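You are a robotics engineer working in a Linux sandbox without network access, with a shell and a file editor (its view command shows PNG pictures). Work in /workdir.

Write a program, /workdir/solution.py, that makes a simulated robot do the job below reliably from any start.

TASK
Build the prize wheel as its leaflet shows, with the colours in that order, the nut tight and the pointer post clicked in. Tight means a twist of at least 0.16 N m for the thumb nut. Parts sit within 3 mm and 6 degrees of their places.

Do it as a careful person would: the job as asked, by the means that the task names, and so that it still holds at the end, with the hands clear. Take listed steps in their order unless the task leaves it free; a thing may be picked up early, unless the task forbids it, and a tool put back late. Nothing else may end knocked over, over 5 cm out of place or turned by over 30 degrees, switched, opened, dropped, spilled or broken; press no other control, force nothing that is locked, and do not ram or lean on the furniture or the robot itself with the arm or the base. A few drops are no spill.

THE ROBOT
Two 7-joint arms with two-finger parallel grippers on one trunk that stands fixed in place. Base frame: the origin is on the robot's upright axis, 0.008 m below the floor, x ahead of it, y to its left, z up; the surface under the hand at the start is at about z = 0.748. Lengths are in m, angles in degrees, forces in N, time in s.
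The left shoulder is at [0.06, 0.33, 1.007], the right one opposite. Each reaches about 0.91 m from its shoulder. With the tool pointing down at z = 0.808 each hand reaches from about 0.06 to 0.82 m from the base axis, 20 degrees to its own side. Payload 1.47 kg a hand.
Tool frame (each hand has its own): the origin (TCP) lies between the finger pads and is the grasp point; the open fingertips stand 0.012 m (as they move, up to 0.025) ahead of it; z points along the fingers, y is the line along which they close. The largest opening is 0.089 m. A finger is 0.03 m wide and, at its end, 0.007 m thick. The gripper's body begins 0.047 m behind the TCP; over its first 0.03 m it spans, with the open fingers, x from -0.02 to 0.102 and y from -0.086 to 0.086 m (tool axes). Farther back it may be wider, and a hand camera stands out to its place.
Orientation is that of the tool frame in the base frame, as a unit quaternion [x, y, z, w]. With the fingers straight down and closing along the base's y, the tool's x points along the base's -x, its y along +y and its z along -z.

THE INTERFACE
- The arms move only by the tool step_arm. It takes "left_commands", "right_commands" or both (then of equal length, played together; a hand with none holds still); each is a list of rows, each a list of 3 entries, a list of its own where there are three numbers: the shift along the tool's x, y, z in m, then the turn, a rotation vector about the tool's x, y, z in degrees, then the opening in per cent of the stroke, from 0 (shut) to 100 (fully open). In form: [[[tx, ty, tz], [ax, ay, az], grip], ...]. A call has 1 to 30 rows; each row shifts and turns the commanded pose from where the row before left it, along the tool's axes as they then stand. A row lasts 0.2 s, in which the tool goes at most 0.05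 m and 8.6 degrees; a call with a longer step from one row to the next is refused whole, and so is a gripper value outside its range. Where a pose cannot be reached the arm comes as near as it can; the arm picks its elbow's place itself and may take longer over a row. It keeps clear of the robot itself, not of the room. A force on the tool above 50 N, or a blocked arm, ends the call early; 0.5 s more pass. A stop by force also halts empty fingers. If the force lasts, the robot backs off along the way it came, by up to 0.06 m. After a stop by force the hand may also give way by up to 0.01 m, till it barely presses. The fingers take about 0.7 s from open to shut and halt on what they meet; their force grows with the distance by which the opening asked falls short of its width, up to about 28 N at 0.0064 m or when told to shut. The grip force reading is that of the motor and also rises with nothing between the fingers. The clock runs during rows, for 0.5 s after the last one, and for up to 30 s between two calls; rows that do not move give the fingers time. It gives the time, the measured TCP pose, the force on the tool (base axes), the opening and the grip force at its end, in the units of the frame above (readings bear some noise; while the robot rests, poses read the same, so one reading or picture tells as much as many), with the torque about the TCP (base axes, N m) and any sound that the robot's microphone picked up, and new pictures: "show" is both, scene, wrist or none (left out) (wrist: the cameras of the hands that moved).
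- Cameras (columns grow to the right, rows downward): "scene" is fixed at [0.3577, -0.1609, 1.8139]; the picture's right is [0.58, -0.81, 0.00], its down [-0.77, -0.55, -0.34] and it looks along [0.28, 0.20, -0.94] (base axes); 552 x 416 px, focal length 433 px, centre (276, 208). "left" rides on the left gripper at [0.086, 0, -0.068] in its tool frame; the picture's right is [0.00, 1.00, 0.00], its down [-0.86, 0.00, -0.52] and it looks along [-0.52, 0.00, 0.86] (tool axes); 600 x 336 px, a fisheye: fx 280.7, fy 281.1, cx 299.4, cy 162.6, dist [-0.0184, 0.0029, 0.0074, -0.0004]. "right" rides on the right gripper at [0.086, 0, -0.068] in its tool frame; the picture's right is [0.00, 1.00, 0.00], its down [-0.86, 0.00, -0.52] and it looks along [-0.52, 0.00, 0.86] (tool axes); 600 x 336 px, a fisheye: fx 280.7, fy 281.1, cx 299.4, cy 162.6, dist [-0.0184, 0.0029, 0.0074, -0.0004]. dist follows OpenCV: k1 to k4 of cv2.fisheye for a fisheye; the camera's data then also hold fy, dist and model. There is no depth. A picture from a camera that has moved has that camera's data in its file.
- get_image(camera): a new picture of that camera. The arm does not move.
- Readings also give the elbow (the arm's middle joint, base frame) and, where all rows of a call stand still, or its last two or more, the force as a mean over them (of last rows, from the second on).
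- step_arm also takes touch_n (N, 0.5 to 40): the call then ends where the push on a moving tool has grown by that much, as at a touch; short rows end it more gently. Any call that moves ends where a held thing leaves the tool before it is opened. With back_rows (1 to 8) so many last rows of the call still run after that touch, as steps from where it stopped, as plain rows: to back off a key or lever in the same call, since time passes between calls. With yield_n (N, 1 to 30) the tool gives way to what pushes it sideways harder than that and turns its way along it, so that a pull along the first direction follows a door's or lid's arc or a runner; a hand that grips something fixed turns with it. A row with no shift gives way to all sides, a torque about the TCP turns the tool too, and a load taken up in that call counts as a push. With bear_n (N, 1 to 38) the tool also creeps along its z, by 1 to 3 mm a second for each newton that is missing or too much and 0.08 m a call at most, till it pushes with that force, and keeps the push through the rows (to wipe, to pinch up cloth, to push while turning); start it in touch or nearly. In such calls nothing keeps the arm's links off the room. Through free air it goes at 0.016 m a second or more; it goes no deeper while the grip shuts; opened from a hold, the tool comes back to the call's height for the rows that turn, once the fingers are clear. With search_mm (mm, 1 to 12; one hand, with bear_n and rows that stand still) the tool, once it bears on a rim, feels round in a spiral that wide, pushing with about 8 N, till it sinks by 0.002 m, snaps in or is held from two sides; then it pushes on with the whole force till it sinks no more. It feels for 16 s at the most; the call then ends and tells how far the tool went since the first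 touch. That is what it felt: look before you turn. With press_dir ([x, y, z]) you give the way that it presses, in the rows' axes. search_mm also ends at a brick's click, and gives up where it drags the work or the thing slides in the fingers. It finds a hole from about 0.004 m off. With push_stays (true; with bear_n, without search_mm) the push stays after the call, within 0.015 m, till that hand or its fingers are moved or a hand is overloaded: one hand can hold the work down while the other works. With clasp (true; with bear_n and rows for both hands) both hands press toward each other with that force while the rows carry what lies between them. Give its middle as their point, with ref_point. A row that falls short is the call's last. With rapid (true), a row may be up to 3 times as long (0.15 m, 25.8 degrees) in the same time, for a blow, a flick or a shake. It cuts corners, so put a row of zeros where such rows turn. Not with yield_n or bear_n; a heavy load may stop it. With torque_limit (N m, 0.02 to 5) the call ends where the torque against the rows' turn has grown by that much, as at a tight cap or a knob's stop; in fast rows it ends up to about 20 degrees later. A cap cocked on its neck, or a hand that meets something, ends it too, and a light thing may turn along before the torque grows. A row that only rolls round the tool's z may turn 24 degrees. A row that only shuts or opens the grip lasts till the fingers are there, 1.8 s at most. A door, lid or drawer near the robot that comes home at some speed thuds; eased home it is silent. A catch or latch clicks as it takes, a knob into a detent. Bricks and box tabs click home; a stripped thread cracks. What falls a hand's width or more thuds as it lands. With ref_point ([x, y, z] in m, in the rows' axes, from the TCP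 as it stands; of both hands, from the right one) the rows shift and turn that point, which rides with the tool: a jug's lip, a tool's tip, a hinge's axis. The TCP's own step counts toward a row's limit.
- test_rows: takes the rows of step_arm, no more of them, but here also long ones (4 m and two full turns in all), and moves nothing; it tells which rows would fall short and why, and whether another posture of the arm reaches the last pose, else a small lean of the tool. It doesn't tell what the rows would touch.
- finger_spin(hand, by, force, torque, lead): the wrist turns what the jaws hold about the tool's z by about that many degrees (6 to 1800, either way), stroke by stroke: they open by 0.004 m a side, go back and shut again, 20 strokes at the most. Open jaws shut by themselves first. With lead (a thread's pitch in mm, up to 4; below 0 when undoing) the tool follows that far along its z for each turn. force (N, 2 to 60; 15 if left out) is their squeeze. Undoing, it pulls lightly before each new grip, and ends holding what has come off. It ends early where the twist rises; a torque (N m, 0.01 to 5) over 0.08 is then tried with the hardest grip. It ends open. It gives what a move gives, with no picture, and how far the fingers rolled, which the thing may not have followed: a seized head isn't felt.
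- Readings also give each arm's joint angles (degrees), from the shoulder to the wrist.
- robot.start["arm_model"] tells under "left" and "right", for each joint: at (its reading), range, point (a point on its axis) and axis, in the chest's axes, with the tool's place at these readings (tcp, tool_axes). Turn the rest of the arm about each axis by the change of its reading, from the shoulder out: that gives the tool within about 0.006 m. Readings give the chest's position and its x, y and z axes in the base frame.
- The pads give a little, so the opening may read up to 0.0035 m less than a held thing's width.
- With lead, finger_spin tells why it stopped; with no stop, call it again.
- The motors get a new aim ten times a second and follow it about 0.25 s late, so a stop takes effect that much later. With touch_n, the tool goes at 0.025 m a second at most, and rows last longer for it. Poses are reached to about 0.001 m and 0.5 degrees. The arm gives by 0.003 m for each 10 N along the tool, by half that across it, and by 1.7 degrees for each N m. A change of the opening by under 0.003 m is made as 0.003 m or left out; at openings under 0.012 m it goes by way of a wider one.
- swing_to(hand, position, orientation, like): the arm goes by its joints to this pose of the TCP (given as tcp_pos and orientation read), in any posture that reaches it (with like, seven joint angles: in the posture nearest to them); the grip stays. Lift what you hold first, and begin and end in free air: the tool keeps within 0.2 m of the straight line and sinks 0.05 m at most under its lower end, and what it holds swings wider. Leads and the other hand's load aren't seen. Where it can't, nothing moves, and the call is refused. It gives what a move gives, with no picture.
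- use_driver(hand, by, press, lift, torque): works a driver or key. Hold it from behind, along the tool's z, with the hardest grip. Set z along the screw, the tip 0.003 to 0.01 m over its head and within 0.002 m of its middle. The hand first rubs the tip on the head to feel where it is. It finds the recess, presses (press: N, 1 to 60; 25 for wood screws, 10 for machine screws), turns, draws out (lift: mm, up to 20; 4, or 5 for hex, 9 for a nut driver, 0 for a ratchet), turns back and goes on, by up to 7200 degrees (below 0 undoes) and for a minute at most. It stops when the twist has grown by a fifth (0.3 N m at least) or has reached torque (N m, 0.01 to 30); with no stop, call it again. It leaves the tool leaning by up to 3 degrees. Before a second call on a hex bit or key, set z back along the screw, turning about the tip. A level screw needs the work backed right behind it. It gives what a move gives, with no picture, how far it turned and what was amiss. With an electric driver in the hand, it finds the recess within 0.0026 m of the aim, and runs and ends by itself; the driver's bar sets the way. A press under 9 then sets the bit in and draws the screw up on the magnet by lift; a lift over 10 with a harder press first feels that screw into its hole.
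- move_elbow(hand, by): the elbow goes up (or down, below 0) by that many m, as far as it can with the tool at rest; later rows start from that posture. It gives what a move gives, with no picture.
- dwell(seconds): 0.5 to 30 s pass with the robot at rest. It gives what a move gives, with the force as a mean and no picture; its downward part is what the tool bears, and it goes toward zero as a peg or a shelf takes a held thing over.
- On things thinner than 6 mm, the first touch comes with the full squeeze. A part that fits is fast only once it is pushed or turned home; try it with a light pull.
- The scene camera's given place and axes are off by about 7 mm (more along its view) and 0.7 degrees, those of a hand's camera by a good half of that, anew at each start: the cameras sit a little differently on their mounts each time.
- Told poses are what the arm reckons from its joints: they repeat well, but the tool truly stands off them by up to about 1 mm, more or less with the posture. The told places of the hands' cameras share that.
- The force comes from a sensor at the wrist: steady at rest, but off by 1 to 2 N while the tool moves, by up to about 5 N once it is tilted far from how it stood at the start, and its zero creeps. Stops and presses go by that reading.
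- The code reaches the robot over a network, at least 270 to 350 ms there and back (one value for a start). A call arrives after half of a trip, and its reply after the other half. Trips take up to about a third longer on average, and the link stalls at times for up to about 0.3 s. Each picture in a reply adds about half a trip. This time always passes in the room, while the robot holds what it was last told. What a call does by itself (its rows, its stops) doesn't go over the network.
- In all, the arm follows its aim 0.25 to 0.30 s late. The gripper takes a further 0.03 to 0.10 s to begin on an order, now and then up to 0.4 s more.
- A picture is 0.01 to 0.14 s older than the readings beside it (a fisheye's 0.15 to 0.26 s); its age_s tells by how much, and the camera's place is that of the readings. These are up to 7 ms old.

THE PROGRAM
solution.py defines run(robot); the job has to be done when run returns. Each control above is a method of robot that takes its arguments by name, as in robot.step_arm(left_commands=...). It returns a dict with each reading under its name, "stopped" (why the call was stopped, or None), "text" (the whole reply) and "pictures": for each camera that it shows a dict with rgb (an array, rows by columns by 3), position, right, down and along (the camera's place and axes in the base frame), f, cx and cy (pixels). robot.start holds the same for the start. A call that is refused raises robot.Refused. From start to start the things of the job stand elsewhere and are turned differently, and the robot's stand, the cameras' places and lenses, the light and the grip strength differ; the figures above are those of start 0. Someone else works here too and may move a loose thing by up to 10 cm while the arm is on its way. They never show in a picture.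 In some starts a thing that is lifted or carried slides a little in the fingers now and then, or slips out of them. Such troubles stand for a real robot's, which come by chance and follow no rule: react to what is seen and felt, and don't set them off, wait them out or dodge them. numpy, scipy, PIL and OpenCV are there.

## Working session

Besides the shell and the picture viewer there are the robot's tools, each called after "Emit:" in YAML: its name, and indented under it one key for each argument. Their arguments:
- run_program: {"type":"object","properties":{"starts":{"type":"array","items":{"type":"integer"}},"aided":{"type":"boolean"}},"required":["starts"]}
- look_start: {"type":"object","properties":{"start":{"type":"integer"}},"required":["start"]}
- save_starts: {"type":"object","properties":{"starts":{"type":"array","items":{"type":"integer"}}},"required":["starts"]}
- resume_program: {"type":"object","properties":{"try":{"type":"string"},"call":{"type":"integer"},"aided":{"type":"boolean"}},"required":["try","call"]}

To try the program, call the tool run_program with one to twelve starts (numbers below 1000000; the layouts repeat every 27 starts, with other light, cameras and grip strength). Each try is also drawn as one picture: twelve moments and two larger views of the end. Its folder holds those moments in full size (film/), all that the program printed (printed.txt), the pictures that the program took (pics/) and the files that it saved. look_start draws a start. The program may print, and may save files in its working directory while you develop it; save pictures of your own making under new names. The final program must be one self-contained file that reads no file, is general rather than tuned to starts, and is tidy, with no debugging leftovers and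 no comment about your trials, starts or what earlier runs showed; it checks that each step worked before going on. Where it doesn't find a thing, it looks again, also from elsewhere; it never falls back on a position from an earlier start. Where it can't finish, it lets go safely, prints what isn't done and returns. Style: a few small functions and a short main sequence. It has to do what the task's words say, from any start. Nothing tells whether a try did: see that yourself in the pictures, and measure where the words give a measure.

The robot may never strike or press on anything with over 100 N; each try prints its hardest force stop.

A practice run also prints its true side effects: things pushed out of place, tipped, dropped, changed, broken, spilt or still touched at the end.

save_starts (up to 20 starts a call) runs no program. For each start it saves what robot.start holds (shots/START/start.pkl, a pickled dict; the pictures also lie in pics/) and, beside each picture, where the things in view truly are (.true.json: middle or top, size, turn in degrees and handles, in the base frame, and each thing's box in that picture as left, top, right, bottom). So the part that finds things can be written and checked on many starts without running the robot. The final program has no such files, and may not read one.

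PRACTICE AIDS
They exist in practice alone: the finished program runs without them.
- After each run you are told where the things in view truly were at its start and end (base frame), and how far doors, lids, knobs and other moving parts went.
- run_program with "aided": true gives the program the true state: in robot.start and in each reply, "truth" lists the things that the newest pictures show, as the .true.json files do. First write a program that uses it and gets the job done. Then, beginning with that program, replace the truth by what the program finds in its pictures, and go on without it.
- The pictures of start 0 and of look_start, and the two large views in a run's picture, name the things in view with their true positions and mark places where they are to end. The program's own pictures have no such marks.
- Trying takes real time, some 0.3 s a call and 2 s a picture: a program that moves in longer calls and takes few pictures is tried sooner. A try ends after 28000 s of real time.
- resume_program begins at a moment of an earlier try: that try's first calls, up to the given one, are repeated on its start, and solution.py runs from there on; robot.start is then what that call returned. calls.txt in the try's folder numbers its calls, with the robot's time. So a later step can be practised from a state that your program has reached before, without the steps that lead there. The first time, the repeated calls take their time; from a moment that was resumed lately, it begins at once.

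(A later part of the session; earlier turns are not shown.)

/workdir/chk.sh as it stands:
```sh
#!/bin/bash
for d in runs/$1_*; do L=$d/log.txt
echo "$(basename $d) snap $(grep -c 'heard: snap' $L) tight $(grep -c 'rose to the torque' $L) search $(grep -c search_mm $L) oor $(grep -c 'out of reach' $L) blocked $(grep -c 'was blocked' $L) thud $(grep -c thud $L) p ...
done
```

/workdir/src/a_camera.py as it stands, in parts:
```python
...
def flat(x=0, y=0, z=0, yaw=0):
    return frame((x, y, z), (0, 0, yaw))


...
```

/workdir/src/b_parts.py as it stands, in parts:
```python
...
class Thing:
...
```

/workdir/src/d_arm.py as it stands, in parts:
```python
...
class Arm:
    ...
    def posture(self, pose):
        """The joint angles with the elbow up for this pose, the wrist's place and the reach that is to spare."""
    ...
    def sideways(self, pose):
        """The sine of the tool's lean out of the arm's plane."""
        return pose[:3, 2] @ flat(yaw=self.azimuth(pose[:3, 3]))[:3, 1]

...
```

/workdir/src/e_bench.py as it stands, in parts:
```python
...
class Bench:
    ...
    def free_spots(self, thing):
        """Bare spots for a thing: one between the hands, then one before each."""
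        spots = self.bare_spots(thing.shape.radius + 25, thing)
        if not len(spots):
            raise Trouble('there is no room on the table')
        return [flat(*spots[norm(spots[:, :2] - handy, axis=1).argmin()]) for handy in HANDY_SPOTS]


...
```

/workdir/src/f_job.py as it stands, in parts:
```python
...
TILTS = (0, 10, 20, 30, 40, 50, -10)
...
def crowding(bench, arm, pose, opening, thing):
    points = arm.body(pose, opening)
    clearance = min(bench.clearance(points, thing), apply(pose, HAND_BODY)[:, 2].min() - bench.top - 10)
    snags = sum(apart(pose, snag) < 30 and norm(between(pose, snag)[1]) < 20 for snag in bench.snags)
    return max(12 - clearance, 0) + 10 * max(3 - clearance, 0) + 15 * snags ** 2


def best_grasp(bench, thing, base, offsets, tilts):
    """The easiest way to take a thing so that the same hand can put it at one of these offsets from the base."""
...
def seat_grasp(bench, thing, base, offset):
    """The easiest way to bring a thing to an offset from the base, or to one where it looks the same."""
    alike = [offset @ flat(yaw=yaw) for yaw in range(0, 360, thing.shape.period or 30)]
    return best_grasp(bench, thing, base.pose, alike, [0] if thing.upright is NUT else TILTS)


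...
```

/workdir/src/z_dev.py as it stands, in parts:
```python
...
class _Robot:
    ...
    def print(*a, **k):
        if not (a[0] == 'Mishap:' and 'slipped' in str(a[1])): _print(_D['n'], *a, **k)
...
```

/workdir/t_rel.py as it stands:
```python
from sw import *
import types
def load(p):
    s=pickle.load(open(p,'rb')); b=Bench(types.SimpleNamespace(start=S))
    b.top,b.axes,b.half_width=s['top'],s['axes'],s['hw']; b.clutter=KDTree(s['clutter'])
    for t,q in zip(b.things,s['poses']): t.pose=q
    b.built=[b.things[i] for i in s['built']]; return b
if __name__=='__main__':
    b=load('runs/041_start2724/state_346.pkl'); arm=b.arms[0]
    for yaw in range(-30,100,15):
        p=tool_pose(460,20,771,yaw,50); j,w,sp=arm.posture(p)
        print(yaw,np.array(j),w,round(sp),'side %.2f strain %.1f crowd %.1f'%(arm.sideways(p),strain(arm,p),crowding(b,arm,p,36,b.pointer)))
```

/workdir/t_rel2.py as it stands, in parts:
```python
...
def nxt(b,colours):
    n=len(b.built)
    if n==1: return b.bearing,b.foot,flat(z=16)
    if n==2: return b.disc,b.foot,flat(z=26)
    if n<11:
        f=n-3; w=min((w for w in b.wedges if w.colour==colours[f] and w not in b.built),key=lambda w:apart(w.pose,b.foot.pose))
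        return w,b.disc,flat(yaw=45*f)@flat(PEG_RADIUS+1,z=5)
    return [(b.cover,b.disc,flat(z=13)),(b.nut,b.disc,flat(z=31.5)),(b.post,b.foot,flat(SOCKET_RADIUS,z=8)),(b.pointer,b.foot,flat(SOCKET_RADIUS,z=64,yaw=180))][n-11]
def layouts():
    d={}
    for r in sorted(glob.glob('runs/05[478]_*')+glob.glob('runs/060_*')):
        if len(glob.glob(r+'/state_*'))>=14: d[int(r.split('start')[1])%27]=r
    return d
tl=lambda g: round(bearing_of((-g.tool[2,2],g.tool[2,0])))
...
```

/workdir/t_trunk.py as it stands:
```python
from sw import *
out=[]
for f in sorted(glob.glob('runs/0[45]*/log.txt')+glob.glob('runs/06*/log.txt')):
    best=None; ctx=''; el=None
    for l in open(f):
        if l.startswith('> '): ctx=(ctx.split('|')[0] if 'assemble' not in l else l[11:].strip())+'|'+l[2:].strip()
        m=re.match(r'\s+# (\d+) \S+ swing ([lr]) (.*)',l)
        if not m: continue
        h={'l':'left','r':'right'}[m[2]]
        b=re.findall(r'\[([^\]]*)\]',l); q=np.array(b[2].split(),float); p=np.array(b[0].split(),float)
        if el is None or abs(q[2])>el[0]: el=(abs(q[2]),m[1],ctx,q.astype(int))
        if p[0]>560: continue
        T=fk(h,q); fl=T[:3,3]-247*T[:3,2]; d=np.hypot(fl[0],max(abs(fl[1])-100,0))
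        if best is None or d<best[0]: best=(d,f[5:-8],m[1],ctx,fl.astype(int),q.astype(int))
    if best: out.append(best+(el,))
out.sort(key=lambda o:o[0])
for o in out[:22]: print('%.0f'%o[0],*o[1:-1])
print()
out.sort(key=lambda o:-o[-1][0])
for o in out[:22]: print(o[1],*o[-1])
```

Emit:
run_program:
  starts: [454687,637114,940596,54012,826621,443385,94448,280252,203028,660561,832700,438993]

```text
start 454687: the program ran to its end; ended at 1059 s after 412 calls; force stops 0; side effects: none; picture: runs/061_start454687/film.png
truly, at the start (base frame, m): spindle foot middle [0.506, -0.007, 0.773], turned 93.0 degrees; thrust bearing middle [0.761, 0.139, 0.743], turned 72.0 degrees; ribbed disc middle [0.478, -0.268, 0.751], turned 26.0 degrees; red prize wedge middle [0.656, 0.23, 0.75], turned 94.0 degrees; yellow prize wedge middle [0.513, 0.318, 0.75], turned -63.0 degrees; blue prize wedge middle [0.562, 0.14, 0.75], turned -91.0 degrees; green prize wedge middle [0.75, 0.377, 0.75], turned 80.0 degrees; red prize wedge middle [0.67, 0.137, 0.75], turned -83.0 degrees; yellow prize wedge middle [0.534, 0.434, 0.75], turned -159.0 degrees; blue prize wedge middle [0.652, 0.31, 0.75], turned -86.0 degrees; green prize wedge middle [0.543, 0.223, 0.75], turned 94.0 degrees; hub cover middle [0.643, 0.399, 0.747], turned 70.0 degrees; red pointer middle [0.92, -0.217, 0.746], turned 140.0 degrees; thumb nut middle [0.677, 0.04, 0.746], turned 122.0 degrees; pointer post middle [0.768, -0.103, 0.776], turned -86.0 degrees; lane divider middle [0.658, -0.412, 0.77], turned -86.0 degrees
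truly, at the end (base frame, m): spindle foot middle [0.506, -0.006, 0.773], turned 93.0 degrees; ribbed disc middle [0.537, -0.004, 0.777], turned 48.0 degrees; red prize wedge middle [0.598, -0.001, 0.781], turned -87.0 degrees; yellow prize wedge middle [0.497, -0.049, 0.781], turned 138.0 degrees; blue prize wedge middle [0.54, -0.066, 0.781], turned -177.0 degrees; green prize wedge middle [0.492, 0.036, 0.781], turned 48.0 degrees; red prize wedge middle [0.476, -0.008, 0.781], turned 93.0 degrees; yellow prize wedge middle [0.578, 0.042, 0.781], turned -42.0 degrees; blue prize wedge middle [0.534, 0.056, 0.781], turned 3.0 degrees; green prize wedge middle [0.583, -0.045, 0.781], turned -132.0 degrees; hub cover middle [0.537, -0.005, 0.786], turned 74.0 degrees; red pointer middle [0.431, -0.011, 0.81], turned 92.0 degrees; thumb nut middle [0.537, -0.005, 0.804], turned -107.0 degrees; pointer post middle [0.41, -0.012, 0.78], turned -87.0 degrees; blue plug middle [0.338, 0.567, 0.744], turned -176.0 degrees; red plug middle [0.426, 0.577, 0.744], turned -176.0 degrees
calls 412 cpu 85

start 637114: the program ran to its end; ended at 1093 s after 430 calls; force stops 0; side effects: none; picture: runs/061_start637114/film.png
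truly, at the start (base frame, m): spindle foot middle [0.681, -0.033, 0.775], turned -84.0 degrees; thrust bearing middle [0.711, -0.159, 0.745], turned 17.0 degrees; ribbed disc middle [0.548, -0.276, 0.753], turned 98.0 degrees; red prize wedge middle [0.675, 0.218, 0.752], turned 22.0 degrees; yellow prize wedge middle [0.516, 0.264, 0.752], turned -88.0 degrees; blue prize wedge middle [0.551, 0.131, 0.752], turned 114.0 degrees; green prize wedge middle [0.624, 0.363, 0.752], turned 76.0 degrees; red prize wedge middle [0.661, 0.11, 0.752], turned -81.0 degrees; yellow prize wedge middle [0.396, 0.345, 0.752], turned 115.0 degrees; blue prize wedge middle [0.751, 0.363, 0.752], turned -168.0 degrees; green prize wedge middle [0.456, -0.056, 0.752], turned 11.0 degrees; hub cover middle [0.77, 0.12, 0.749], turned 113.0 degrees; red pointer middle [0.923, -0.344, 0.748], turned 175.0 degrees; thumb nut middle [0.755, 0.285, 0.748], turned 102.0 degrees; pointer post middle [0.796, -0.132, 0.778], turned -84.0 degrees
truly, at the end (base frame, m): spindle foot middle [0.681, -0.033, 0.775], turned -84.0 degrees; ribbed disc middle [0.651, -0.036, 0.779], turned 96.0 degrees; red prize wedge middle [0.591, -0.042, 0.783], turned 96.0 degrees; yellow prize wedge middle [0.689, 0.011, 0.783], turned -39.0 degrees; blue prize wedge middle [0.645, 0.024, 0.783], turned 6.0 degrees; green prize wedge middle [0.697, -0.074, 0.783], turned -129.0 degrees; red prize wedge middle [0.711, -0.03, 0.783], turned -84.0 degrees; yellow prize wedge middle [0.612, -0.083, 0.783], turned 141.0 degrees; blue prize wedge middle [0.657, -0.097, 0.783], turned -174.0 degrees; green prize wedge middle [0.604, 0.002, 0.783], turned 51.0 degrees; hub cover middle [0.651, -0.036, 0.788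], turned 119.0 degrees; red pointer middle [0.756, -0.026, 0.812], turned -84.0 degrees; thumb nut middle [0.65, -0.036, 0.806], turned -116.0 degrees; pointer post middle [0.777, -0.023, 0.782], turned -84.0 degrees; blue plug middle [0.341, 0.522, 0.746], turned -174.0 degrees; red plug middle [0.429, 0.535, 0.746], turned -174.0 degrees
# 211 Mishap: the yellow wedge slipped out
calls 430 cpu 96

start 940596: the program ran to its end; ended at 1059 s after 418 calls; force stops 0; side effects: none; picture: runs/061_start940596/film.png
truly, at the start (base frame, m): spindle foot middle [0.644, -0.112, 0.784], turned -93.0 degrees; thrust bearing middle [0.63, 0.02, 0.754], turned 80.0 degrees; ribbed disc middle [0.592, -0.327, 0.763], turned -100.0 degrees; red prize wedge middle [0.667, 0.105, 0.762], turned 78.0 degrees; yellow prize wedge middle [0.825, 0.23, 0.762], turned -166.0 degrees; blue prize wedge middle [0.455, -0.073, 0.762], turned 81.0 degrees; green prize wedge middle [0.639, 0.293, 0.762], turned 102.0 degrees; red prize wedge middle [0.506, 0.037, 0.762], turned -105.0 degrees; yellow prize wedge middle [0.444, 0.204, 0.762], turned -82.0 degrees; blue prize wedge middle [0.675, 0.197, 0.762], turned -93.0 degrees; green prize wedge middle [0.57, 0.155, 0.762], turned -5.0 degrees; hub cover middle [0.738, 0.01, 0.758], turned 7.0 degrees; red pointer middle [0.895, -0.359, 0.757], turned -5.0 degrees; thumb nut middle [0.413, 0.074, 0.757], turned -29.0 degrees; pointer post middle [0.743, -0.228, 0.788], turned -93.0 degrees; blue plug middle [0.393, 0.488, 0.755], turned 177.0 degrees
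truly, at the end (base frame, m): spindle foot middle [0.644, -0.112, 0.784], turned -93.0 degrees; ribbed disc middle [0.614, -0.111, 0.789], turned -92.0 degrees; red prize wedge middle [0.553, -0.108, 0.793], turned 88.0 degrees; yellow prize wedge middle [0.569, -0.153, 0.793], turned 133.0 degrees; blue prize wedge middle [0.616, -0.05, 0.793], turned -2.0 degrees; green prize wedge middle [0.655, -0.156, 0.793], turned -137.0 degrees; red prize wedge middle [0.675, -0.113, 0.793], turned -93.0 degrees; yellow prize wedge middle [0.658, -0.069, 0.793], turned -47.0 degrees; blue prize wedge middle [0.611, -0.173, 0.793], turned 178.0 degrees; green prize wedge middle [0.572, -0.066, 0.793], turned 43.0 degrees; hub cover middle [0.613, -0.111, 0.797], turned 5.0 degrees; red pointer middle [0.719, -0.116, 0.821], turned -93.0 degrees; thumb nut middle [0.613, -0.111, 0.815], turned 109.0 degrees; pointer post middle [0.74, -0.117, 0.792], turned -93.0 degrees; blue plug middle [0.393, 0.488, 0.755], turned 177.0 degrees; yellow plug middle [0.441, 0.554, 0.756], turned 177.0 degrees
# 192 Mishap: the fingers missed the red wedge
calls 418 cpu 98

start 54012: the program ran to its end; ended at 1085 s after 421 calls; force stops 0; side effects: none; picture: runs/061_start54012/film.png
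truly, at the start (base frame, m): spindle foot middle [0.649, 0.085, 0.778], turned -87.0 degrees; thrust bearing middle [0.753, 0.227, 0.748], turned 2.0 degrees; ribbed disc middle [0.518, -0.143, 0.757], turned 13.0 degrees; red prize wedge middle [0.643, 0.368, 0.756], turned 63.0 degrees; yellow prize wedge middle [0.499, 0.346, 0.756], turned -66.0 degrees; blue prize wedge middle [0.506, 0.226, 0.756], turned 83.0 degrees; green prize wedge middle [0.636, 0.49, 0.756], turned 101.0 degrees; red prize wedge middle [0.638, 0.231, 0.756], turned -100.0 degrees; yellow prize wedge middle [0.531, 0.47, 0.756], turned 93.0 degrees; blue prize wedge middle [0.34, 0.458, 0.756], turned -142.0 degrees; green prize wedge middle [0.467, 0.124, 0.756], turned 96.0 degrees; hub cover middle [0.905, 0.406, 0.752], turned 48.0 degrees; red pointer middle [0.88, -0.207, 0.751], turned -13.0 degrees; thumb nut middle [0.754, 0.37, 0.751], turned 125.0 degrees; pointer post middle [0.759, -0.02, 0.782], turned -87.0 degrees; red plug middle [0.428, 0.667, 0.75], turned -177.0 degrees
truly, at the end (base frame, m): spindle foot middle [0.647, 0.086, 0.778], turned -87.0 degrees; ribbed disc middle [0.617, 0.085, 0.783], turned 4.0 degrees; red prize wedge middle [0.557, 0.081, 0.787], turned 94.0 degrees; yellow prize wedge middle [0.657, 0.13, 0.787], turned -41.0 degrees; blue prize wedge middle [0.613, 0.145, 0.787], turned 4.0 degrees; green prize wedge middle [0.662, 0.045, 0.787], turned -131.0 degrees; red prize wedge middle [0.678, 0.089, 0.787], turned -86.0 degrees; yellow prize wedge middle [0.577, 0.038, 0.787], turned 139.0 degrees; blue prize wedge middle [0.622, 0.024, 0.787], turned -176.0 degrees; green prize wedge middle [0.572, 0.124, 0.787], turned 49.0 degrees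; hub cover middle [0.617, 0.085, 0.791], turned 51.0 degrees; red pointer middle [0.723, 0.089, 0.815], turned -87.0 degrees; thumb nut middle [0.617, 0.085, 0.809], turned -119.0 degrees; pointer post middle [0.744, 0.09, 0.786], turned -87.0 degrees; blue plug middle [0.34, 0.658, 0.749], turned -177.0 degrees; red plug middle [0.428, 0.667, 0.75], turned -177.0 degrees
# 142 Mishap: the fingers missed the yellow wedge
calls 421 cpu 98

start 826621: the program ran to its end; ended at 1008 s after 412 calls; force stops 0; side effects: none; picture: runs/061_start826621/film.png
truly, at the start (base frame, m): spindle foot middle [0.682, 0.06, 0.774], turned -88.0 degrees; thrust bearing middle [0.784, 0.169, 0.744], turned 91.0 degrees; ribbed disc middle [0.545, -0.173, 0.753], turned 170.0 degrees; red prize wedge middle [0.687, 0.29, 0.752], turned 92.0 degrees; yellow prize wedge middle [0.541, 0.361, 0.752], turned -97.0 degrees; blue prize wedge middle [0.485, 0.094, 0.752], turned 58.0 degrees; green prize wedge middle [0.65, 0.504, 0.752], turned 54.0 degrees; red prize wedge middle [0.693, 0.203, 0.752], turned -84.0 degrees; yellow prize wedge middle [0.543, 0.463, 0.752], turned -176.0 degrees; blue prize wedge middle [0.728, 0.378, 0.752], turned -81.0 degrees; green prize wedge middle [0.569, 0.24, 0.752], turned 93.0 degrees; hub cover middle [0.779, 0.256, 0.748], turned 103.0 degrees; red pointer middle [0.884, -0.193, 0.747], turned -158.0 degrees; thumb nut middle [0.491, 0.187, 0.747], turned -55.0 degrees; pointer post middle [0.791, -0.046, 0.778], turned -88.0 degrees; blue plug middle [0.377, 0.635, 0.745], turned -178.0 degrees
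truly, at the end (base frame, m): spindle foot middle [0.682, 0.06, 0.774], turned -88.0 degrees; ribbed disc middle [0.652, 0.059, 0.779], turned -177.0 degrees; red prize wedge middle [0.591, 0.055, 0.783], turned 93.0 degrees; yellow prize wedge middle [0.692, 0.104, 0.783], turned -42.0 degrees; blue prize wedge middle [0.648, 0.119, 0.783], turned 3.0 degrees; green prize wedge middle [0.698, 0.017, 0.783], turned -132.0 degrees; red prize wedge middle [0.713, 0.062, 0.783], turned -87.0 degrees; yellow prize wedge middle [0.611, 0.013, 0.783], turned 138.0 degrees; blue prize wedge middle [0.655, -0.003, 0.783], turned -176.0 degrees; green prize wedge middle [0.607, 0.099, 0.783], turned 48.0 degrees; hub cover middle [0.651, 0.058, 0.787], turned 103.0 degrees; red pointer middle [0.758, 0.063, 0.812], turned -88.0 degrees; thumb nut middle [0.651, 0.059, 0.805], turned 97.0 degrees; pointer post middle [0.778, 0.064, 0.782], turned -88.0 degrees; blue plug middle [0.377, 0.635, 0.745], turned -178.0 degrees; red plug middle [0.464, 0.643, 0.746], turned -178.0 degrees
# 106 Mishap: the fingers missed the disc
calls 412 cpu 88

start 443385: the program ran to its end; ended at 984 s after 390 calls; force stops 0; side effects: none; picture: runs/061_start443385/film.png
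truly, at the start (base frame, m): spindle foot middle [0.671, -0.016, 0.781], turned -84.0 degrees; thrust bearing middle [0.744, 0.282, 0.751], turned 9.0 degrees; ribbed disc middle [0.601, -0.261, 0.76], turned 75.0 degrees; red prize wedge middle [0.659, 0.214, 0.759], turned 96.0 degrees; yellow prize wedge middle [0.544, 0.285, 0.759], turned -86.0 degrees; blue prize wedge middle [0.453, 0.061, 0.759], turned 75.0 degrees; green prize wedge middle [0.717, 0.411, 0.759], turned -159.0 degrees; red prize wedge middle [0.666, 0.127, 0.759], turned -80.0 degrees; yellow prize wedge middle [0.597, 0.432, 0.759], turned 64.0 degrees; blue prize wedge middle [0.65, 0.294, 0.759], turned -84.0 degrees; green prize wedge middle [0.407, 0.287, 0.759], turned -26.0 degrees; hub cover middle [0.755, 0.18, 0.755], turned 115.0 degrees; red pointer middle [0.873, -0.321, 0.754], turned -19.0 degrees; thumb nut middle [0.493, 0.158, 0.754], turned 147.0 degrees; pointer post middle [0.787, -0.113, 0.785], turned -84.0 degrees; blue plug middle [0.325, 0.535, 0.752], turned -174.0 degrees
truly, at the end (base frame, m): spindle foot middle [0.67, -0.016, 0.781], turned -84.0 degrees; ribbed disc middle [0.64, -0.019, 0.786], turned 97.0 degrees; red prize wedge middle [0.58, -0.027, 0.79], turned 97.0 degrees; yellow prize wedge middle [0.677, 0.03, 0.79], turned -38.0 degrees; blue prize wedge middle [0.632, 0.041, 0.79], turned 7.0 degrees; green prize wedge middle [0.689, -0.056, 0.79], turned -127.0 degrees; red prize wedge middle [0.701, -0.011, 0.79], turned -83.0 degrees; yellow prize wedge middle [0.603, -0.067, 0.79], turned 142.0 degrees; blue prize wedge middle [0.648, -0.079, 0.79], turned -172.0 degrees; green prize wedge middle [0.592, 0.019, 0.79], turned 53.0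 degrees; hub cover middle [0.64, -0.019, 0.794], turned 123.0 degrees; red pointer middle [0.746, -0.007, 0.818], turned -84.0 degrees; thumb nut middle [0.64, -0.019, 0.812], turned -69.0 degrees; pointer post middle [0.766, -0.005, 0.789], turned -84.0 degrees; blue plug middle [0.325, 0.535, 0.752], turned -174.0 degrees; red plug middle [0.412, 0.55, 0.753], turned -174.0 degrees
calls 390 cpu 84

start 94448: the program ran to its end; ended at 1116 s after 449 calls; force stops 0; side effects: none; picture: runs/061_start94448/film.png
truly, at the start (base frame, m): spindle foot middle [0.662, -0.1, 0.774], turned -92.0 degrees; thrust bearing middle [0.771, 0.003, 0.744], turned 87.0 degrees; ribbed disc middle [0.515, -0.326, 0.753], turned 104.0 degrees; red prize wedge middle [0.674, 0.18, 0.752], turned -77.0 degrees; yellow prize wedge middle [0.459, -0.083, 0.752], turned -73.0 degrees; blue prize wedge middle [0.519, 0.082, 0.752], turned -105.0 degrees; green prize wedge middle [0.694, 0.342, 0.752], turned 166.0 degrees; red prize wedge middle [0.64, 0.078, 0.752], turned -97.0 degrees; yellow prize wedge middle [0.399, 0.209, 0.752], turned -145.0 degrees; blue prize wedge middle [0.891, 0.237, 0.752], turned -18.0 degrees; green prize wedge middle [0.563, 0.184, 0.752], turned -9.0 degrees; hub cover middle [0.786, 0.067, 0.748], turned 89.0 degrees; red pointer middle [0.748, -0.393, 0.747], turned 74.0 degrees; thumb nut middle [0.606, 0.296, 0.747], turned 160.0 degrees; pointer post middle [0.762, -0.215, 0.778], turned -92.0 degrees; blue plug middle [0.406, 0.498, 0.745], turned 178.0 degrees
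truly, at the end (base frame, m): spindle foot middle [0.662, -0.101, 0.774], turned -92.0 degrees; ribbed disc middle [0.632, -0.099, 0.779], turned 134.0 degrees; red prize wedge middle [0.571, -0.098, 0.783], turned 88.0 degrees; yellow prize wedge middle [0.675, -0.058, 0.783], turned -46.0 degrees; blue prize wedge middle [0.633, -0.039, 0.783], turned -1.0 degrees; green prize wedge middle [0.674, -0.144, 0.783], turned -136.0 degrees; red prize wedge middle [0.693, -0.101, 0.783], turned -91.0 degrees; yellow prize wedge middle [0.588, -0.141, 0.783], turned 134.0 degrees; blue prize wedge middle [0.63, -0.16, 0.783], turned 179.0 degrees; green prize wedge middle [0.59, -0.056, 0.783], turned 44.0 degrees; hub cover middle [0.631, -0.099, 0.787], turned 58.0 degrees; red pointer middle [0.738, -0.103, 0.812], turned -93.0 degrees; thumb nut middle [0.631, -0.099, 0.805], turned -59.0 degrees; pointer post middle [0.758, -0.105, 0.782], turned -92.0 degrees; blue plug middle [0.406, 0.498, 0.745], turned 178.0 degrees; yellow plug middle [0.453, 0.564, 0.746], turned 178.0 degrees
calls 449 cpu 90

start 280252: the program ran to its end; ended at 1018 s after 414 calls; force stops 0; side effects: none; picture: runs/061_start280252/film.png
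truly, at the start (base frame, m): spindle foot middle [0.65, -0.128, 0.773], turned -90.0 degrees; thrust bearing middle [0.414, -0.063, 0.743], turned -42.0 degrees; ribbed disc middle [0.477, -0.36, 0.752], turned -74.0 degrees; red prize wedge middle [0.687, 0.095, 0.751], turned 86.0 degrees; yellow prize wedge middle [0.558, 0.188, 0.751], turned -86.0 degrees; blue prize wedge middle [0.441, 0.025, 0.751], turned 176.0 degrees; green prize wedge middle [0.803, 0.296, 0.751], turned -89.0 degrees; red prize wedge middle [0.564, 0.01, 0.751], turned -90.0 degrees; yellow prize wedge middle [0.548, 0.294, 0.751], turned 176.0 degrees; blue prize wedge middle [0.69, 0.203, 0.751], turned -111.0 degrees; green prize wedge middle [0.55, 0.102, 0.751], turned 90.0 degrees; hub cover middle [0.703, 0.004, 0.747], turned -169.0 degrees; red pointer middle [0.74, -0.396, 0.746], turned 19.0 degrees; thumb nut middle [0.833, 0.103, 0.746], turned -68.0 degrees; pointer post middle [0.755, -0.238, 0.777], turned -90.0 degrees; red plug middle [0.456, 0.463, 0.745], turned -180.0 degrees
truly, at the end (base frame, m): spindle foot middle [0.648, -0.129, 0.773], turned -89.0 degrees; ribbed disc middle [0.618, -0.129, 0.778], turned -44.0 degrees; red prize wedge middle [0.557, -0.131, 0.782], turned 91.0 degrees; yellow prize wedge middle [0.66, -0.085, 0.782], turned -44.0 degrees; blue prize wedge middle [0.617, -0.069, 0.782], turned 1.0 degrees; green prize wedge middle [0.661, -0.171, 0.782], turned -134.0 degrees; red prize wedge middle [0.679, -0.128, 0.782], turned -89.0 degrees; yellow prize wedge middle [0.576, -0.173, 0.782], turned 136.0 degrees; blue prize wedge middle [0.62, -0.19, 0.782], turned -179.0 degrees; green prize wedge middle [0.574, -0.087, 0.782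], turned 46.0 degrees; hub cover middle [0.618, -0.129, 0.786], turned -167.0 degrees; red pointer middle [0.724, -0.128, 0.81], turned -89.0 degrees; thumb nut middle [0.618, -0.129, 0.804], turned 64.0 degrees; pointer post middle [0.745, -0.128, 0.781], turned -89.0 degrees; blue plug middle [0.368, 0.458, 0.744], turned -180.0 degrees; yellow plug middle [0.412, 0.526, 0.745], turned -180.0 degrees
calls 414 cpu 87

start 203028: the program ran to its end; ended at 1100 s after 435 calls; force stops 0; side effects: none; picture: runs/061_start203028/film.png
truly, at the start (base frame, m): spindle foot middle [0.615, -0.085, 0.78], turned -91.0 degrees; thrust bearing middle [0.734, 0.164, 0.75], turned 124.0 degrees; ribbed disc middle [0.522, -0.313, 0.759], turned 105.0 degrees; red prize wedge middle [0.309, 0.153, 0.758], turned -101.0 degrees; yellow prize wedge middle [0.53, 0.244, 0.758], turned -103.0 degrees; blue prize wedge middle [0.482, 0.058, 0.758], turned -84.0 degrees; green prize wedge middle [0.631, 0.356, 0.758], turned 165.0 degrees; red prize wedge middle [0.602, 0.054, 0.758], turned -90.0 degrees; yellow prize wedge middle [0.485, 0.375, 0.758], turned 27.0 degrees; blue prize wedge middle [0.641, 0.189, 0.758], turned -104.0 degrees; green prize wedge middle [0.517, 0.146, 0.758], turned 89.0 degrees; hub cover middle [0.361, 0.053, 0.754], turned -17.0 degrees; red pointer middle [0.706, -0.342, 0.753], turned 167.0 degrees; thumb nut middle [0.86, 0.269, 0.753], turned 25.0 degrees; pointer post middle [0.718, -0.196, 0.784], turned -91.0 degrees; red plug middle [0.427, 0.508, 0.752], turned 179.0 degrees
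truly, at the end (base frame, m): spindle foot middle [0.57, -0.112, 0.78], turned -90.0 degrees; ribbed disc middle [0.539, -0.112, 0.785], turned 136.0 degrees; red prize wedge middle [0.478, -0.113, 0.789], turned 92.0 degrees; yellow prize wedge middle [0.582, -0.068, 0.789], turned -44.0 degrees; blue prize wedge middle [0.538, -0.051, 0.789], turned 1.0 degrees; green prize wedge middle [0.584, -0.155, 0.789], turned -134.0 degrees; red prize wedge middle [0.6, -0.111, 0.789], turned -89.0 degrees; yellow prize wedge middle [0.497, -0.156, 0.789], turned 136.0 degrees; blue prize wedge middle [0.541, -0.173, 0.789], turned -179.0 degrees; green prize wedge middle [0.496, -0.07, 0.789], turned 46.0 degrees; hub cover middle [0.54, -0.112, 0.793], turned -16.0 degrees; red pointer middle [0.646, -0.112, 0.817], turned -90.0 degrees; thumb nut middle [0.539, -0.112, 0.811], turned 111.0 degrees; pointer post middle [0.666, -0.112, 0.788], turned -90.0 degrees; blue plug middle [0.339, 0.504, 0.751], turned 179.0 degrees; red plug middle [0.427, 0.508, 0.752], turned 179.0 degrees
# 37 Mishap: the views of the right camera do not agree
calls 435 cpu 121

start 660561: the program ran to its end; ended at 1114 s after 442 calls; force stops 0; side effects: none; picture: runs/061_start660561/film.png
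truly, at the start (base frame, m): spindle foot middle [0.672, -0.053, 0.769], turned -84.0 degrees; thrust bearing middle [0.77, 0.231, 0.739], turned -84.0 degrees; ribbed disc middle [0.594, -0.309, 0.748], turned 164.0 degrees; red prize wedge middle [0.663, 0.177, 0.747], turned 96.0 degrees; yellow prize wedge middle [0.81, 0.359, 0.747], turned 24.0 degrees; blue prize wedge middle [0.409, 0.262, 0.747], turned -56.0 degrees; green prize wedge middle [0.648, 0.392, 0.747], turned 47.0 degrees; red prize wedge middle [0.671, 0.091, 0.747], turned -77.0 degrees; yellow prize wedge middle [0.533, 0.317, 0.747], turned -13.0 degrees; blue prize wedge middle [0.659, 0.272, 0.747], turned -98.0 degrees; green prize wedge middle [0.461, -0.002, 0.747], turned -140.0 degrees; hub cover middle [0.756, 0.14, 0.743], turned 98.0 degrees; red pointer middle [0.818, -0.286, 0.742], turned -157.0 degrees; thumb nut middle [0.552, 0.062, 0.742], turned 51.0 degrees; pointer post middle [0.787, -0.152, 0.773], turned -84.0 degrees; blue plug middle [0.333, 0.503, 0.74], turned -174.0 degrees
truly, at the end (base frame, m): spindle foot middle [0.672, -0.053, 0.769], turned -84.0 degrees; ribbed disc middle [0.641, -0.056, 0.774], turned -176.0 degrees; red prize wedge middle [0.581, -0.061, 0.778], turned 94.0 degrees; yellow prize wedge middle [0.602, -0.102, 0.778], turned 139.0 degrees; blue prize wedge middle [0.646, -0.116, 0.778], turned -175.0 degrees; green prize wedge middle [0.688, -0.095, 0.778], turned -131.0 degrees; red prize wedge middle [0.702, -0.051, 0.778], turned -86.0 degrees; yellow prize wedge middle [0.681, -0.01, 0.778], turned -41.0 degrees; blue prize wedge middle [0.637, 0.005, 0.778], turned 4.0 degrees; green prize wedge middle [0.595, -0.017, 0.778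], turned 49.0 degrees; hub cover middle [0.642, -0.056, 0.782], turned 98.0 degrees; red pointer middle [0.747, -0.045, 0.806], turned -85.0 degrees; thumb nut middle [0.641, -0.056, 0.8], turned -112.0 degrees; pointer post middle [0.768, -0.044, 0.777], turned -84.0 degrees; blue plug middle [0.333, 0.503, 0.74], turned -174.0 degrees; red plug middle [0.42, 0.516, 0.741], turned -174.0 degrees
calls 442 cpu 89

start 832700: the program ran to its end; ended at 1004 s after 402 calls; force stops 0; side effects: none; picture: runs/061_start832700/film.png
truly, at the start (base frame, m): spindle foot middle [0.622, 0.056, 0.782], turned -88.0 degrees; thrust bearing middle [0.719, 0.216, 0.752], turned 107.0 degrees; ribbed disc middle [0.538, -0.198, 0.761], turned -16.0 degrees; red prize wedge middle [0.63, 0.286, 0.76], turned 92.0 degrees; yellow prize wedge middle [0.325, 0.311, 0.76], turned -175.0 degrees; blue prize wedge middle [0.821, 0.39, 0.76], turned -91.0 degrees; green prize wedge middle [0.663, 0.452, 0.76], turned 99.0 degrees; red prize wedge middle [0.613, 0.19, 0.76], turned -91.0 degrees; yellow prize wedge middle [0.464, 0.423, 0.76], turned -143.0 degrees; blue prize wedge middle [0.629, 0.366, 0.76], turned -88.0 degrees; green prize wedge middle [0.451, 0.27, 0.76], turned 94.0 degrees; hub cover middle [0.438, 0.162, 0.756], turned 26.0 degrees; red pointer middle [0.81, -0.297, 0.755], turned 12.0 degrees; thumb nut middle [0.458, 0.061, 0.755], turned -93.0 degrees; pointer post middle [0.73, -0.051, 0.786], turned -88.0 degrees; red plug middle [0.413, 0.642, 0.754], turned -178.0 degrees
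truly, at the end (base frame, m): spindle foot middle [0.622, 0.056, 0.782], turned -88.0 degrees; ribbed disc middle [0.592, 0.055, 0.787], turned 1.0 degrees; red prize wedge middle [0.531, 0.054, 0.791], turned 91.0 degrees; yellow prize wedge middle [0.634, 0.098, 0.791], turned -44.0 degrees; blue prize wedge middle [0.594, -0.007, 0.791], turned -179.0 degrees; green prize wedge middle [0.637, 0.013, 0.791], turned -134.0 degrees; red prize wedge middle [0.652, 0.056, 0.791], turned -89.0 degrees; yellow prize wedge middle [0.549, 0.01, 0.791], turned 136.0 degrees; blue prize wedge middle [0.591, 0.115, 0.791], turned 1.0 degrees; green prize wedge middle [0.548, 0.096, 0.791], turned 46.0 degrees; hub cover middle [0.592, 0.055, 0.795], turned 27.0 degrees; red pointer middle [0.698, 0.058, 0.819], turned -89.0 degrees; thumb nut middle [0.592, 0.055, 0.813], turned 23.0 degrees; pointer post middle [0.719, 0.058, 0.79], turned -89.0 degrees; blue plug middle [0.325, 0.635, 0.753], turned -178.0 degrees; red plug middle [0.413, 0.642, 0.754], turned -178.0 degrees
calls 402 cpu 85

start 438993: the program ran to its end; ended at 1002 s after 404 calls; force stops 0; side effects: none; picture: runs/061_start438993/film.png
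truly, at the start (base frame, m): spindle foot middle [0.64, -0.068, 0.783], turned -93.0 degrees; thrust bearing middle [0.664, 0.139, 0.753], turned -163.0 degrees; ribbed disc middle [0.433, -0.308, 0.762], turned -92.0 degrees; red prize wedge middle [0.547, 0.088, 0.761], turned -103.0 degrees; yellow prize wedge middle [0.376, 0.072, 0.761], turned -106.0 degrees; blue prize wedge middle [0.449, 0.213, 0.761], turned 175.0 degrees; green prize wedge middle [0.766, 0.387, 0.761], turned 53.0 degrees; red prize wedge middle [0.877, 0.259, 0.761], turned 175.0 degrees; yellow prize wedge middle [0.566, 0.288, 0.761], turned 85.0 degrees; blue prize wedge middle [0.691, 0.262, 0.761], turned -111.0 degrees; green prize wedge middle [0.388, 0.347, 0.761], turned 73.0 degrees; hub cover middle [0.743, 0.061, 0.757], turned -18.0 degrees; red pointer middle [0.728, -0.359, 0.756], turned -22.0 degrees; thumb nut middle [0.666, 0.067, 0.756], turned 179.0 degrees; pointer post middle [0.739, -0.183, 0.787], turned -93.0 degrees; blue plug middle [0.387, 0.532, 0.754], turned 177.0 degrees
truly, at the end (base frame, m): spindle foot middle [0.639, -0.068, 0.783], turned -93.0 degrees; ribbed disc middle [0.609, -0.066, 0.788], turned -92.0 degrees; red prize wedge middle [0.67, -0.068, 0.792], turned -92.0 degrees; yellow prize wedge middle [0.653, -0.024, 0.792], turned -47.0 degrees; blue prize wedge middle [0.611, -0.006, 0.792], turned -2.0 degrees; green prize wedge middle [0.568, -0.022, 0.792], turned 43.0 degrees; red prize wedge middle [0.548, -0.065, 0.792], turned 88.0 degrees; yellow prize wedge middle [0.565, -0.108, 0.792], turned 133.0 degrees; blue prize wedge middle [0.607, -0.128, 0.792], turned 179.0 degrees; green prize wedge middle [0.65, -0.11,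 0.792], turned -137.0 degrees; hub cover middle [0.609, -0.066, 0.796], turned -20.0 degrees; red pointer middle [0.715, -0.072, 0.82], turned -92.0 degrees; thumb nut middle [0.609, -0.066, 0.814], turned 18.0 degrees; pointer post middle [0.736, -0.072, 0.791], turned -93.0 degrees; blue plug middle [0.387, 0.532, 0.754], turned 177.0 degrees; red plug middle [0.475, 0.532, 0.755], turned 177.0 degrees
calls 404 cpu 83
```

```bash
cd /workdir && cp -r src src_bak8 && ./chk.sh 061; sed -i "s#sorted(glob.glob('runs/0\[45\]\*/log.txt')+glob.glob('runs/06\*/log.txt'))#sorted(glob.glob('runs/'+sys.argv[1]+'*/log.txt'))#; s/out\[:22\]/out[:5]/" t_trunk.py; python t_trunk.py 061; python sw.py 061; ls runs/061_start454687/state_* runs/061_start832700/state_* | tr '\n' ' '
```

```text
061_start203028 snap 1 tight 1 search 4 oor 0 blocked 0 thud 0 peg 0 |  0.75 [-0.4 0.3 -0.2] [-0. -1.1 0. ] at [ 663.6 | 20 
061_start280252 snap 1 tight 1 search 5 oor 0 blocked 0 thud 0 peg 1 |  0.62 [-0.6 -0.4 0. ] [-0. -1.2 -0. ] at [ 743.  | 4 search 20 32 
061_start438993 snap 1 tight 1 search 3 oor 0 blocked 0 thud 0 peg 0 |  0.73 [-0.1 0.4 -0.2] [-0. -0.9 -0. ] at [733.8  | 20 32 
061_start443385 snap 1 tight 1 search 1 oor 0 blocked 0 thud 0 peg 0 |  0.75 [-0.5 -0.4 0. ] [-0. -1. -0.] at [764. -5 | 20 32 
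061_start454687 snap 1 tight 1 search 4 oor 0 blocked 0 thud 0 peg 0 |  0.69 [-0. 0. -0.6] [-0. -2. 0.] at [412. -11 | 4 search 20 
061_start54012 snap 1 tight 1 search 3 oor 0 blocked 0 thud 0 peg 0 |  0.68 [ 1.2 -0.2 -0.1] [ 0. -1.1 -0. ] at [743.1  | 20 
061_start637114 snap 1 tight 1 search 2 oor 0 blocked 0 thud 0 peg 0 |  0.64 [-0.3 1.2 -0.1] [ 0. -0.4 0. ] at [775.6  | 20 
061_start660561 snap 1 tight 1 search 3 oor 0 blocked 0 thud 0 peg 0 |  0.79 [-0.4 0.1 -0. ] [ 0. -0.6 -0. ] at [766.3  | 4 search 20 32 
061_start826621 snap 1 tight 1 search 2 oor 0 blocked 0 thud 0 peg 0 |  0.77 [ 0.6 0.5 -0.1] [-0. -0.8 -0. ] at [777.  | 20 32 
061_start832700 snap 1 tight 1 search 4 oor 0 blocked 0 thud 0 peg 0 |  0.79 [-0.3 -0. -0.1] [-0. -0.5 0. ] at [716.5  | 20 
061_start940596 snap 1 tight 1 search 3 oor 0 blocked 0 thud 0 peg 0 |  0.78 [-0. -0.2 -0.1] [ 0. -0.7 0. ] at [ 738.9 | 20 
061_start94448 snap 1 tight 1 search 2 oor 0 blocked 0 thud 0 peg 0 |  0.78 [ 0.1 -0.1 0.1] [-0. -1.4 -0. ] at [ 756.8 | 4 20 
270 061_start940596 387 pointer foot|set_down right [ 269   24 1033] [128  50 -73 138  31   2  41]
283 061_start438993 214 red wedge disc|set_down left [ 282   78 1009] [ 86  19 -30 149  48 -23  -5]
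298 061_start54012 296 cover disc|set_down left [ 298   39 1022] [ 93  26 -38 140  47 -25  -2]
315 061_start443385 359 pointer foot|set_down right [ 315  -58 1060] [ 93  13 -44 145  22 -13  -1]
316 061_start94448 247 blue wedge disc|set_down left [ 316   86 1002] [ 57  19 -11 148  16 -27   0]

061_start826621 88.0 379 pointer foot|locate pointer [-71  16  88 150 -53   0  21]
061_start438993 77.0 218 red wedge disc|locate red wedge [119  19 -77 137   6  25  47]
061_start637114 76.0 397 pointer foot|set_down right [-51  54  76 136 -15  13 -64]
061_start940596 73.0 387 pointer foot|set_down right [128  50 -73 138  31   2  41]
061_start454687 47.0 370 pointer foot|set_down right [ 57  59 -47  95 -16   2  73]
1556 [-0.1  2.7 10. ] [ 6.  15.6 21.1]
83 87 061_start826621 380 [-71  16  88 150 -53   0  21] [ 12 -21  11 158  23  17 -27] [ 442.1 -180.8  910.8]
28 29 061_start940596 393 [ 99  23 -55 143   0 -13  30] [ 46  11  -2 137  28   1 -28] [472.1  20.3 858.6]
25 27 061_start637114 396 [-37  39  45 125 -39 -14  -8] [-55  58  69 130 -58   5 -17] [560.1 -77.4 863.8]
24 27 061_start54012 284 [-10  37  10 104   1  -2 -10] [-44  53  39  97 -34  -4  -9] [792.7 412.4 855.3]
22 28 061_start637114 80 [ 26  38 -13  93  -7  10  21] [ 13  47   2  66  -1  66 -29] [ 714.7 -162.   860.8]
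18 18 061_start438993 219 [119  19 -77 137   6  25  47] [ 76  11 -40 123  10  48  59] [443.7  37.4 873.9]
12 21 061_start940596 383 [-28  42  28 100 -20  -6  -6] [  0  26   4 122  -6 -18   1] [ 717.6 -269.8  898.2]
12 17 061_start940596 387 [100  29 -57 136  58 -14 -10] [128  50 -73 138  31   2  41] [457.8  29.9 873.2]
runs/061_start454687/state_080.pkl runs/061_start454687/state_104.pkl runs/061_start454687/state_125.pkl runs/061_start454687/state_150.pkl runs/061_start454687/state_171.pkl runs/061_start454687/state_189.pkl runs/061_start454687/state_208.pkl runs/061_start454687/state_226.pkl runs/061_start454687/state_243.pkl runs/061_start454687/state_260.pkl runs/061_start454687/state_279.pkl runs/061_start454687/state_299.pkl runs/061_start454687/state_332.pkl runs/061_start454687/state_360.pkl runs/061_start832700/state_078.pkl runs/061_start832700/state_101.pkl runs/061_start832700/state_124.pkl runs/061_start832700/state_148.pkl runs/061_start832700/state_171.pkl runs/061_start832700/state_188.pkl runs/061_start832700/state_204.pkl runs/061_start832700/state_221.pkl runs/061_start832700/state_240.pkl runs/061_start832700/state_261.pkl runs/061_start832700/state_281.pkl runs/061_start832700/state_300.pkl runs/061_start832700/state_329.pkl runs/061_start832700/state_349.pkl 
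```

```bash
cd /workdir && awk '/# 366 /,/# 384 /' runs/061_start826621/log.txt | grep -v "  place" | sed 's/F \[[^]]*\] Tz [^ ]*//' | tr -s ' ' | cut -c1-150; echo; awk '/# 211 /,/# 222 /' runs/061_start438993/log.txt | grep -v "  place" | sed 's/F \[[^]]*\] Tz [^ ]*//' | tr -s ' ' | cut -c1-150; echo; awk '/# 382 /,/# 394 /' runs/061_start940596/log.txt | grep -v "  place" | sed 's/F \[[^]]*\] Tz [^ ]*//' | tr -s ' ' | cut -c1-150
```

```text
 # 366 917.8 step_ r 2 {'show': 'wrist'} [ 871.3 -202.9 853.5] w 78.0 
 fit pointer 1 0.76 [1.6 0.9 0. ] [ 0. 0. -1.5] at [ 891.6 -210.4 739.5] 112.5 
< locate pointer True
> take_hold pointer
 # 367 921.7 step_ r 12 {'touch_n': 6} [ 885. -208.1 797.3] w 42.0 
 # 368 923.7 step_ r 6 {'touch_n': 5} [ 886. -208.1 774.3] w 42.0 
 # 369 924.9 step_ r 1 [ 885.9 -208.1 774.1] w 32.4 
> lift right
 # 370 926.8 step_ r 5 {'touch_n': 7} [ 885.7 -208.1 791.7] w 32.4 
> set_down right
 # 371 929.0 swing r [ 783.2 -160. 834.4] w 32.4 [ 25 45 -15 92 -18 5 37] 
 # 372 930.8 swing r [ 681.2 -111.9 838.3] w 32.4 [ 20 31 -1 117 0 -8 1] 
 # 373 932.3 swing r [578.7 -63.7 840.6] w 32.4 [ -3 24 26 133 -15 -13 -6] 
 # 374 934.6 swing r [477.2 -15.4 828.5] w 32.4 [-17 25 40 140 -44 -15 1] 
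 # 375 935.8 swing r [477.6 -15.5 804.1] w 32.4 [-10 28 34 141 -35 -19 -6] 
 # 376 939.2 step_ r 16 {'touch_n': 3} [478.1 -14.6 774.4] w 32.4 ["stopped in row 13 (right hand): the force on the tool changed by as much as was as
 # 377 941.2 step_ r 1 [477.3 -15.6 774.2] w 44.0 
 # 378 942.9 step_ r 4 [476.8 -15.5 829.3] w 44.0 
> best_grasp pointer
< best_grasp pointer 14.1 ('left', 180, 20) cpu 0.2
> locate pointer
 # 379 945.2 swing r [457.6 -96.1 869.1] w 44.0 [-71 16 88 150 -53 0 21] 
 # 380 947.9 swing r [ 437.3 -177. 909.3] w 44.0 [ 12 -21 11 158 23 17 -27] 
 # 381 949.6 swing r [ 398.9 -338.7 989.4] w 44.0 [ -3 -38 1 150 2 54 -3] 
 # 382 951.4 swing r [ 360.3 -500.6 1069.5] w 44.0 [-29 -25 0 124 0 81 0] 
 # 383 953.0 swing l [399. 329.3 998.5] w 88.4 [ 0 -32 0 143 -1 62 11] 
 # 384 954.7 swing l [436.9 161. 926. ] w 88.4 [ 22 -16 2 145 -4 38 18] 

 # 211 475.7 swing l [691.6 185.1 832.6] w 12.1 [ 1 31 10 119 -5 -9 -3] 
 # 212 477.3 swing l [606.5 136.8 835.8] w 12.1 [ 25 21 -4 135 5 -16 0] 
 # 213 478.9 swing l [520.5 89.4 813.8] w 12.1 [ 53 20 -17 145 20 -24 1] 
 # 214 480.5 swing l [434.4 41.3 816.3] w 12.1 [ 86 19 -30 149 48 -23 -5] 
 # 215 483.8 step_ l 15 {'touch_n': 3} [435.6 41.7 786.3] w 12.1 ["stopped in row 12 (left hand): the force on the tool changed by as much as was aske
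 # 216 485.1 step_ l 1 [435.6 41.6 786.3] w 24.5 
 # 217 486.7 step_ l 4 [435.5 42.1 841.6] w 24.5 
> best_grasp red wedge
< best_grasp red wedge 8.9 ('left', 120, 0) cpu 0.2
> locate red wedge
 # 218 489.2 swing l [437.9 41.4 854.4] w 24.5 [119 19 -77 137 6 25 47] 
 # 219 491.1 swing l [441.3 40. 867.5] w 24.5 [ 76 11 -40 123 10 48 59] 
 # 220 492.8 step_ l 2 {'show': 'wrist'} [441.1 40.4 867. ] w 62.3 
 fit red wedge 1 0.67 [ 0.6 -1. 0. ] [0. 0. 0.2] at [441.4 39.8 748.1] -89.8 
< locate red wedge True
> take_hold red wedge
 # 221 496.5 step_ l 11 {'touch_n': 6} [442.1 39.8 813.9] w 25.7 
 # 222 499.2 step_ l 9 {'touch_n': 5} [442. 40.2 782. ] w 25.7 

 # 382 988.1 swing r [ 797.1 -341.7 892. ] w 22.0 [-28 42 28 100 -20 -6 -6] 
 # 383 990.5 swing r [ 712.7 -250.9 894.8] w 22.0 [ 0 26 4 122 -6 -18 1] 
 # 384 992.6 swing r [ 629.1 -161.4 897.1] w 22.0 [ 47 19 -24 135 20 -22 -1] 
 # 385 994.1 swing r [ 586.8 -116.4 899.7] w 22.0 [ 71 20 -37 136 43 -21 -10] 
 # 386 995.8 swing r [544.8 -71.1 900.9] w 22.0 [100 29 -57 136 58 -14 -10] 
 # 387 998.1 swing r [460.4 19.3 873.7] w 22.0 [128 50 -73 138 31 2 41] 
 # 388 999.4 swing r [461. 19.9 813.7] w 22.0 [119 53 -63 138 21 -5 55] 
 # 389 1002.9 step_ r 16 {'touch_n': 3} [461.2 19.3 783.8] w 22.0 ["stopped in row 13 (right hand): the force on the tool changed by as much as was as
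 # 390 1004.1 step_ r 1 [459.9 19. 783.8] w 34.1 
 # 391 1006.0 step_ r 4 [460.6 19.7 839. ] w 34.1 
> best_grasp pointer
< best_grasp pointer 8.9 ('right', 180, 10) cpu 0.2
> locate pointer
 # 392 1008.0 swing r [462.8 18.1 845.2] w 34.1 [ 99 23 -55 143 0 -13 30] 
 # 393 1010.3 swing r [465.8 17.3 850.8] w 34.1 [ 46 11 -2 137 28 1 -28] 
 # 394 1011.8 swing r [467.3 16.9 856.8] w 34.1 [ 28 12 10 128 18 23 -44] 
```

```bash
cd /workdir && cat > t_rel3.py <<'E'
from t_rel2 import *
import sw
L=layouts()
for k in (0,2,7,12,16,18,19,22,24,25):
    for p in sorted(glob.glob(L[k]+'/state_*')):
        b=load(p); t,base,off=nxt(b,pickle.load(open(p,'rb'))['colours'])
        g=seat_grasp(b,t,base,off)
        if g.cost<35 or t is b.post: continue
        o=[]
        for spot in b.free_spots(t):
            q=best_grasp(b,t,flat(),[spot@flat(yaw=y) for y in range(0,360,15)],TILTS)
            if q.arm is None: o.append('-'); continue
            P=q.goal@q.tool; j,w,sp=q.arm.posture(P); on=seat_grasp(b,Thing(t.name,t.upright,t.colour,spot),base,off)
            o.append('%s t%d c%.0f+%.0f sd%.2f p%.0f sp%.0f cr%.0f'%(spot[:2,3].astype(int),tl(q),q.cost,on.cost,q.arm.sideways(P),j[5],sp,crowding(b,q.arm,P,q.width+14,t)))
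        if ' t4' in o[0] or ' t5' in o[0]: print(k,t.name,*o,sep=' | ')
E
python t_rel3.py
```

```text
0 | red wedge | [500  10] t40 c25+12 sd0.23 p-24 sp168 cr0 | - | [600  80] t40 c24+12 sd0.27 p-16 sp221 cr0
2 | blue wedge | [460  10] t40 c30+10 sd0.26 p-23 sp136 cr0 | [ 640 -300] t50 c27+11 sd0.03 p1 sp28 cr0 | [620 180] t40 c28+21 sd0.32 p-12 sp209 cr0
7 | pointer | [370  80] t50 c96+4 sd-0.62 p93 sp60 cr0 | [ 620 -200] t50 c83+4 sd-0.33 p-34 sp189 cr0 | [620 200] t50 c79+4 sd-0.33 p-9 sp96 cr0
12 | cover | [490 -10] t50 c38+6 sd0.31 p-37 sp161 cr1 | [ 620 -200] t50 c34+10 sd-0.02 p-17 sp108 cr0 | [620 240] t50 c41+6 sd-0.08 p-44 sp171 cr3
12 | pointer | [460 -10] t40 c71+16 sd-0.23 p-25 sp134 cr0 | [ 620 -180] t40 c69+84 sd-0.29 p-15 sp206 cr0 | [640 270] t40 c66+22 sd0.02 p13 sp32 cr0
16 | pointer | [480 -10] t40 c96+21 sd-0.25 p-26 sp155 cr0 | [ 620 -200] t40 c95+95 sd-0.31 p-17 sp206 cr0 | [610 240] t40 c91+57 sd-0.01 p2 sp71 cr0
18 | pointer | [460  20] t40 c48+21 sd-0.29 p-22 sp161 cr0 | [ 610 -200] t40 c46+48 sd-0.31 p-17 sp196 cr0 | [620 200] t40 c43+55 sd0.02 p-1 sp93 cr0
19 | nut | [500   0] t50 c45+9 sd-0.31 p-37 sp161 cr0 | [ 590 -270] t50 c58+10 sd0.58 p24 sp27 cr4 | [620 200] t50 c46+inf sd0.37 p-30 sp190 cr0
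22 | pointer | [470   0] t50 c183+24 sd-0.24 p-44 sp135 cr0 | [ 620 -220] t50 c182+51 sd-0.27 p-37 sp178 cr0 | [620 200] t50 c178+66 sd-0.30 p-10 sp101 cr0
24 | pointer | [470  20] t50 c122+15 sd-0.30 p-39 sp151 cr0 | [ 630 -300] t50 c122+23 sd-0.00 p-45 sp174 cr0 | [620 200] t50 c117+88 sd-0.33 p-8 sp97 cr0
25 | nut | [500   0] t40 c23+9 sd0.24 p-23 sp175 cr0 | [ 560 -300] t40 c31+10 sd0.39 p23 sp32 cr9 | [620 200] t40 c23+inf sd0.31 p-17 sp206 cr0
```

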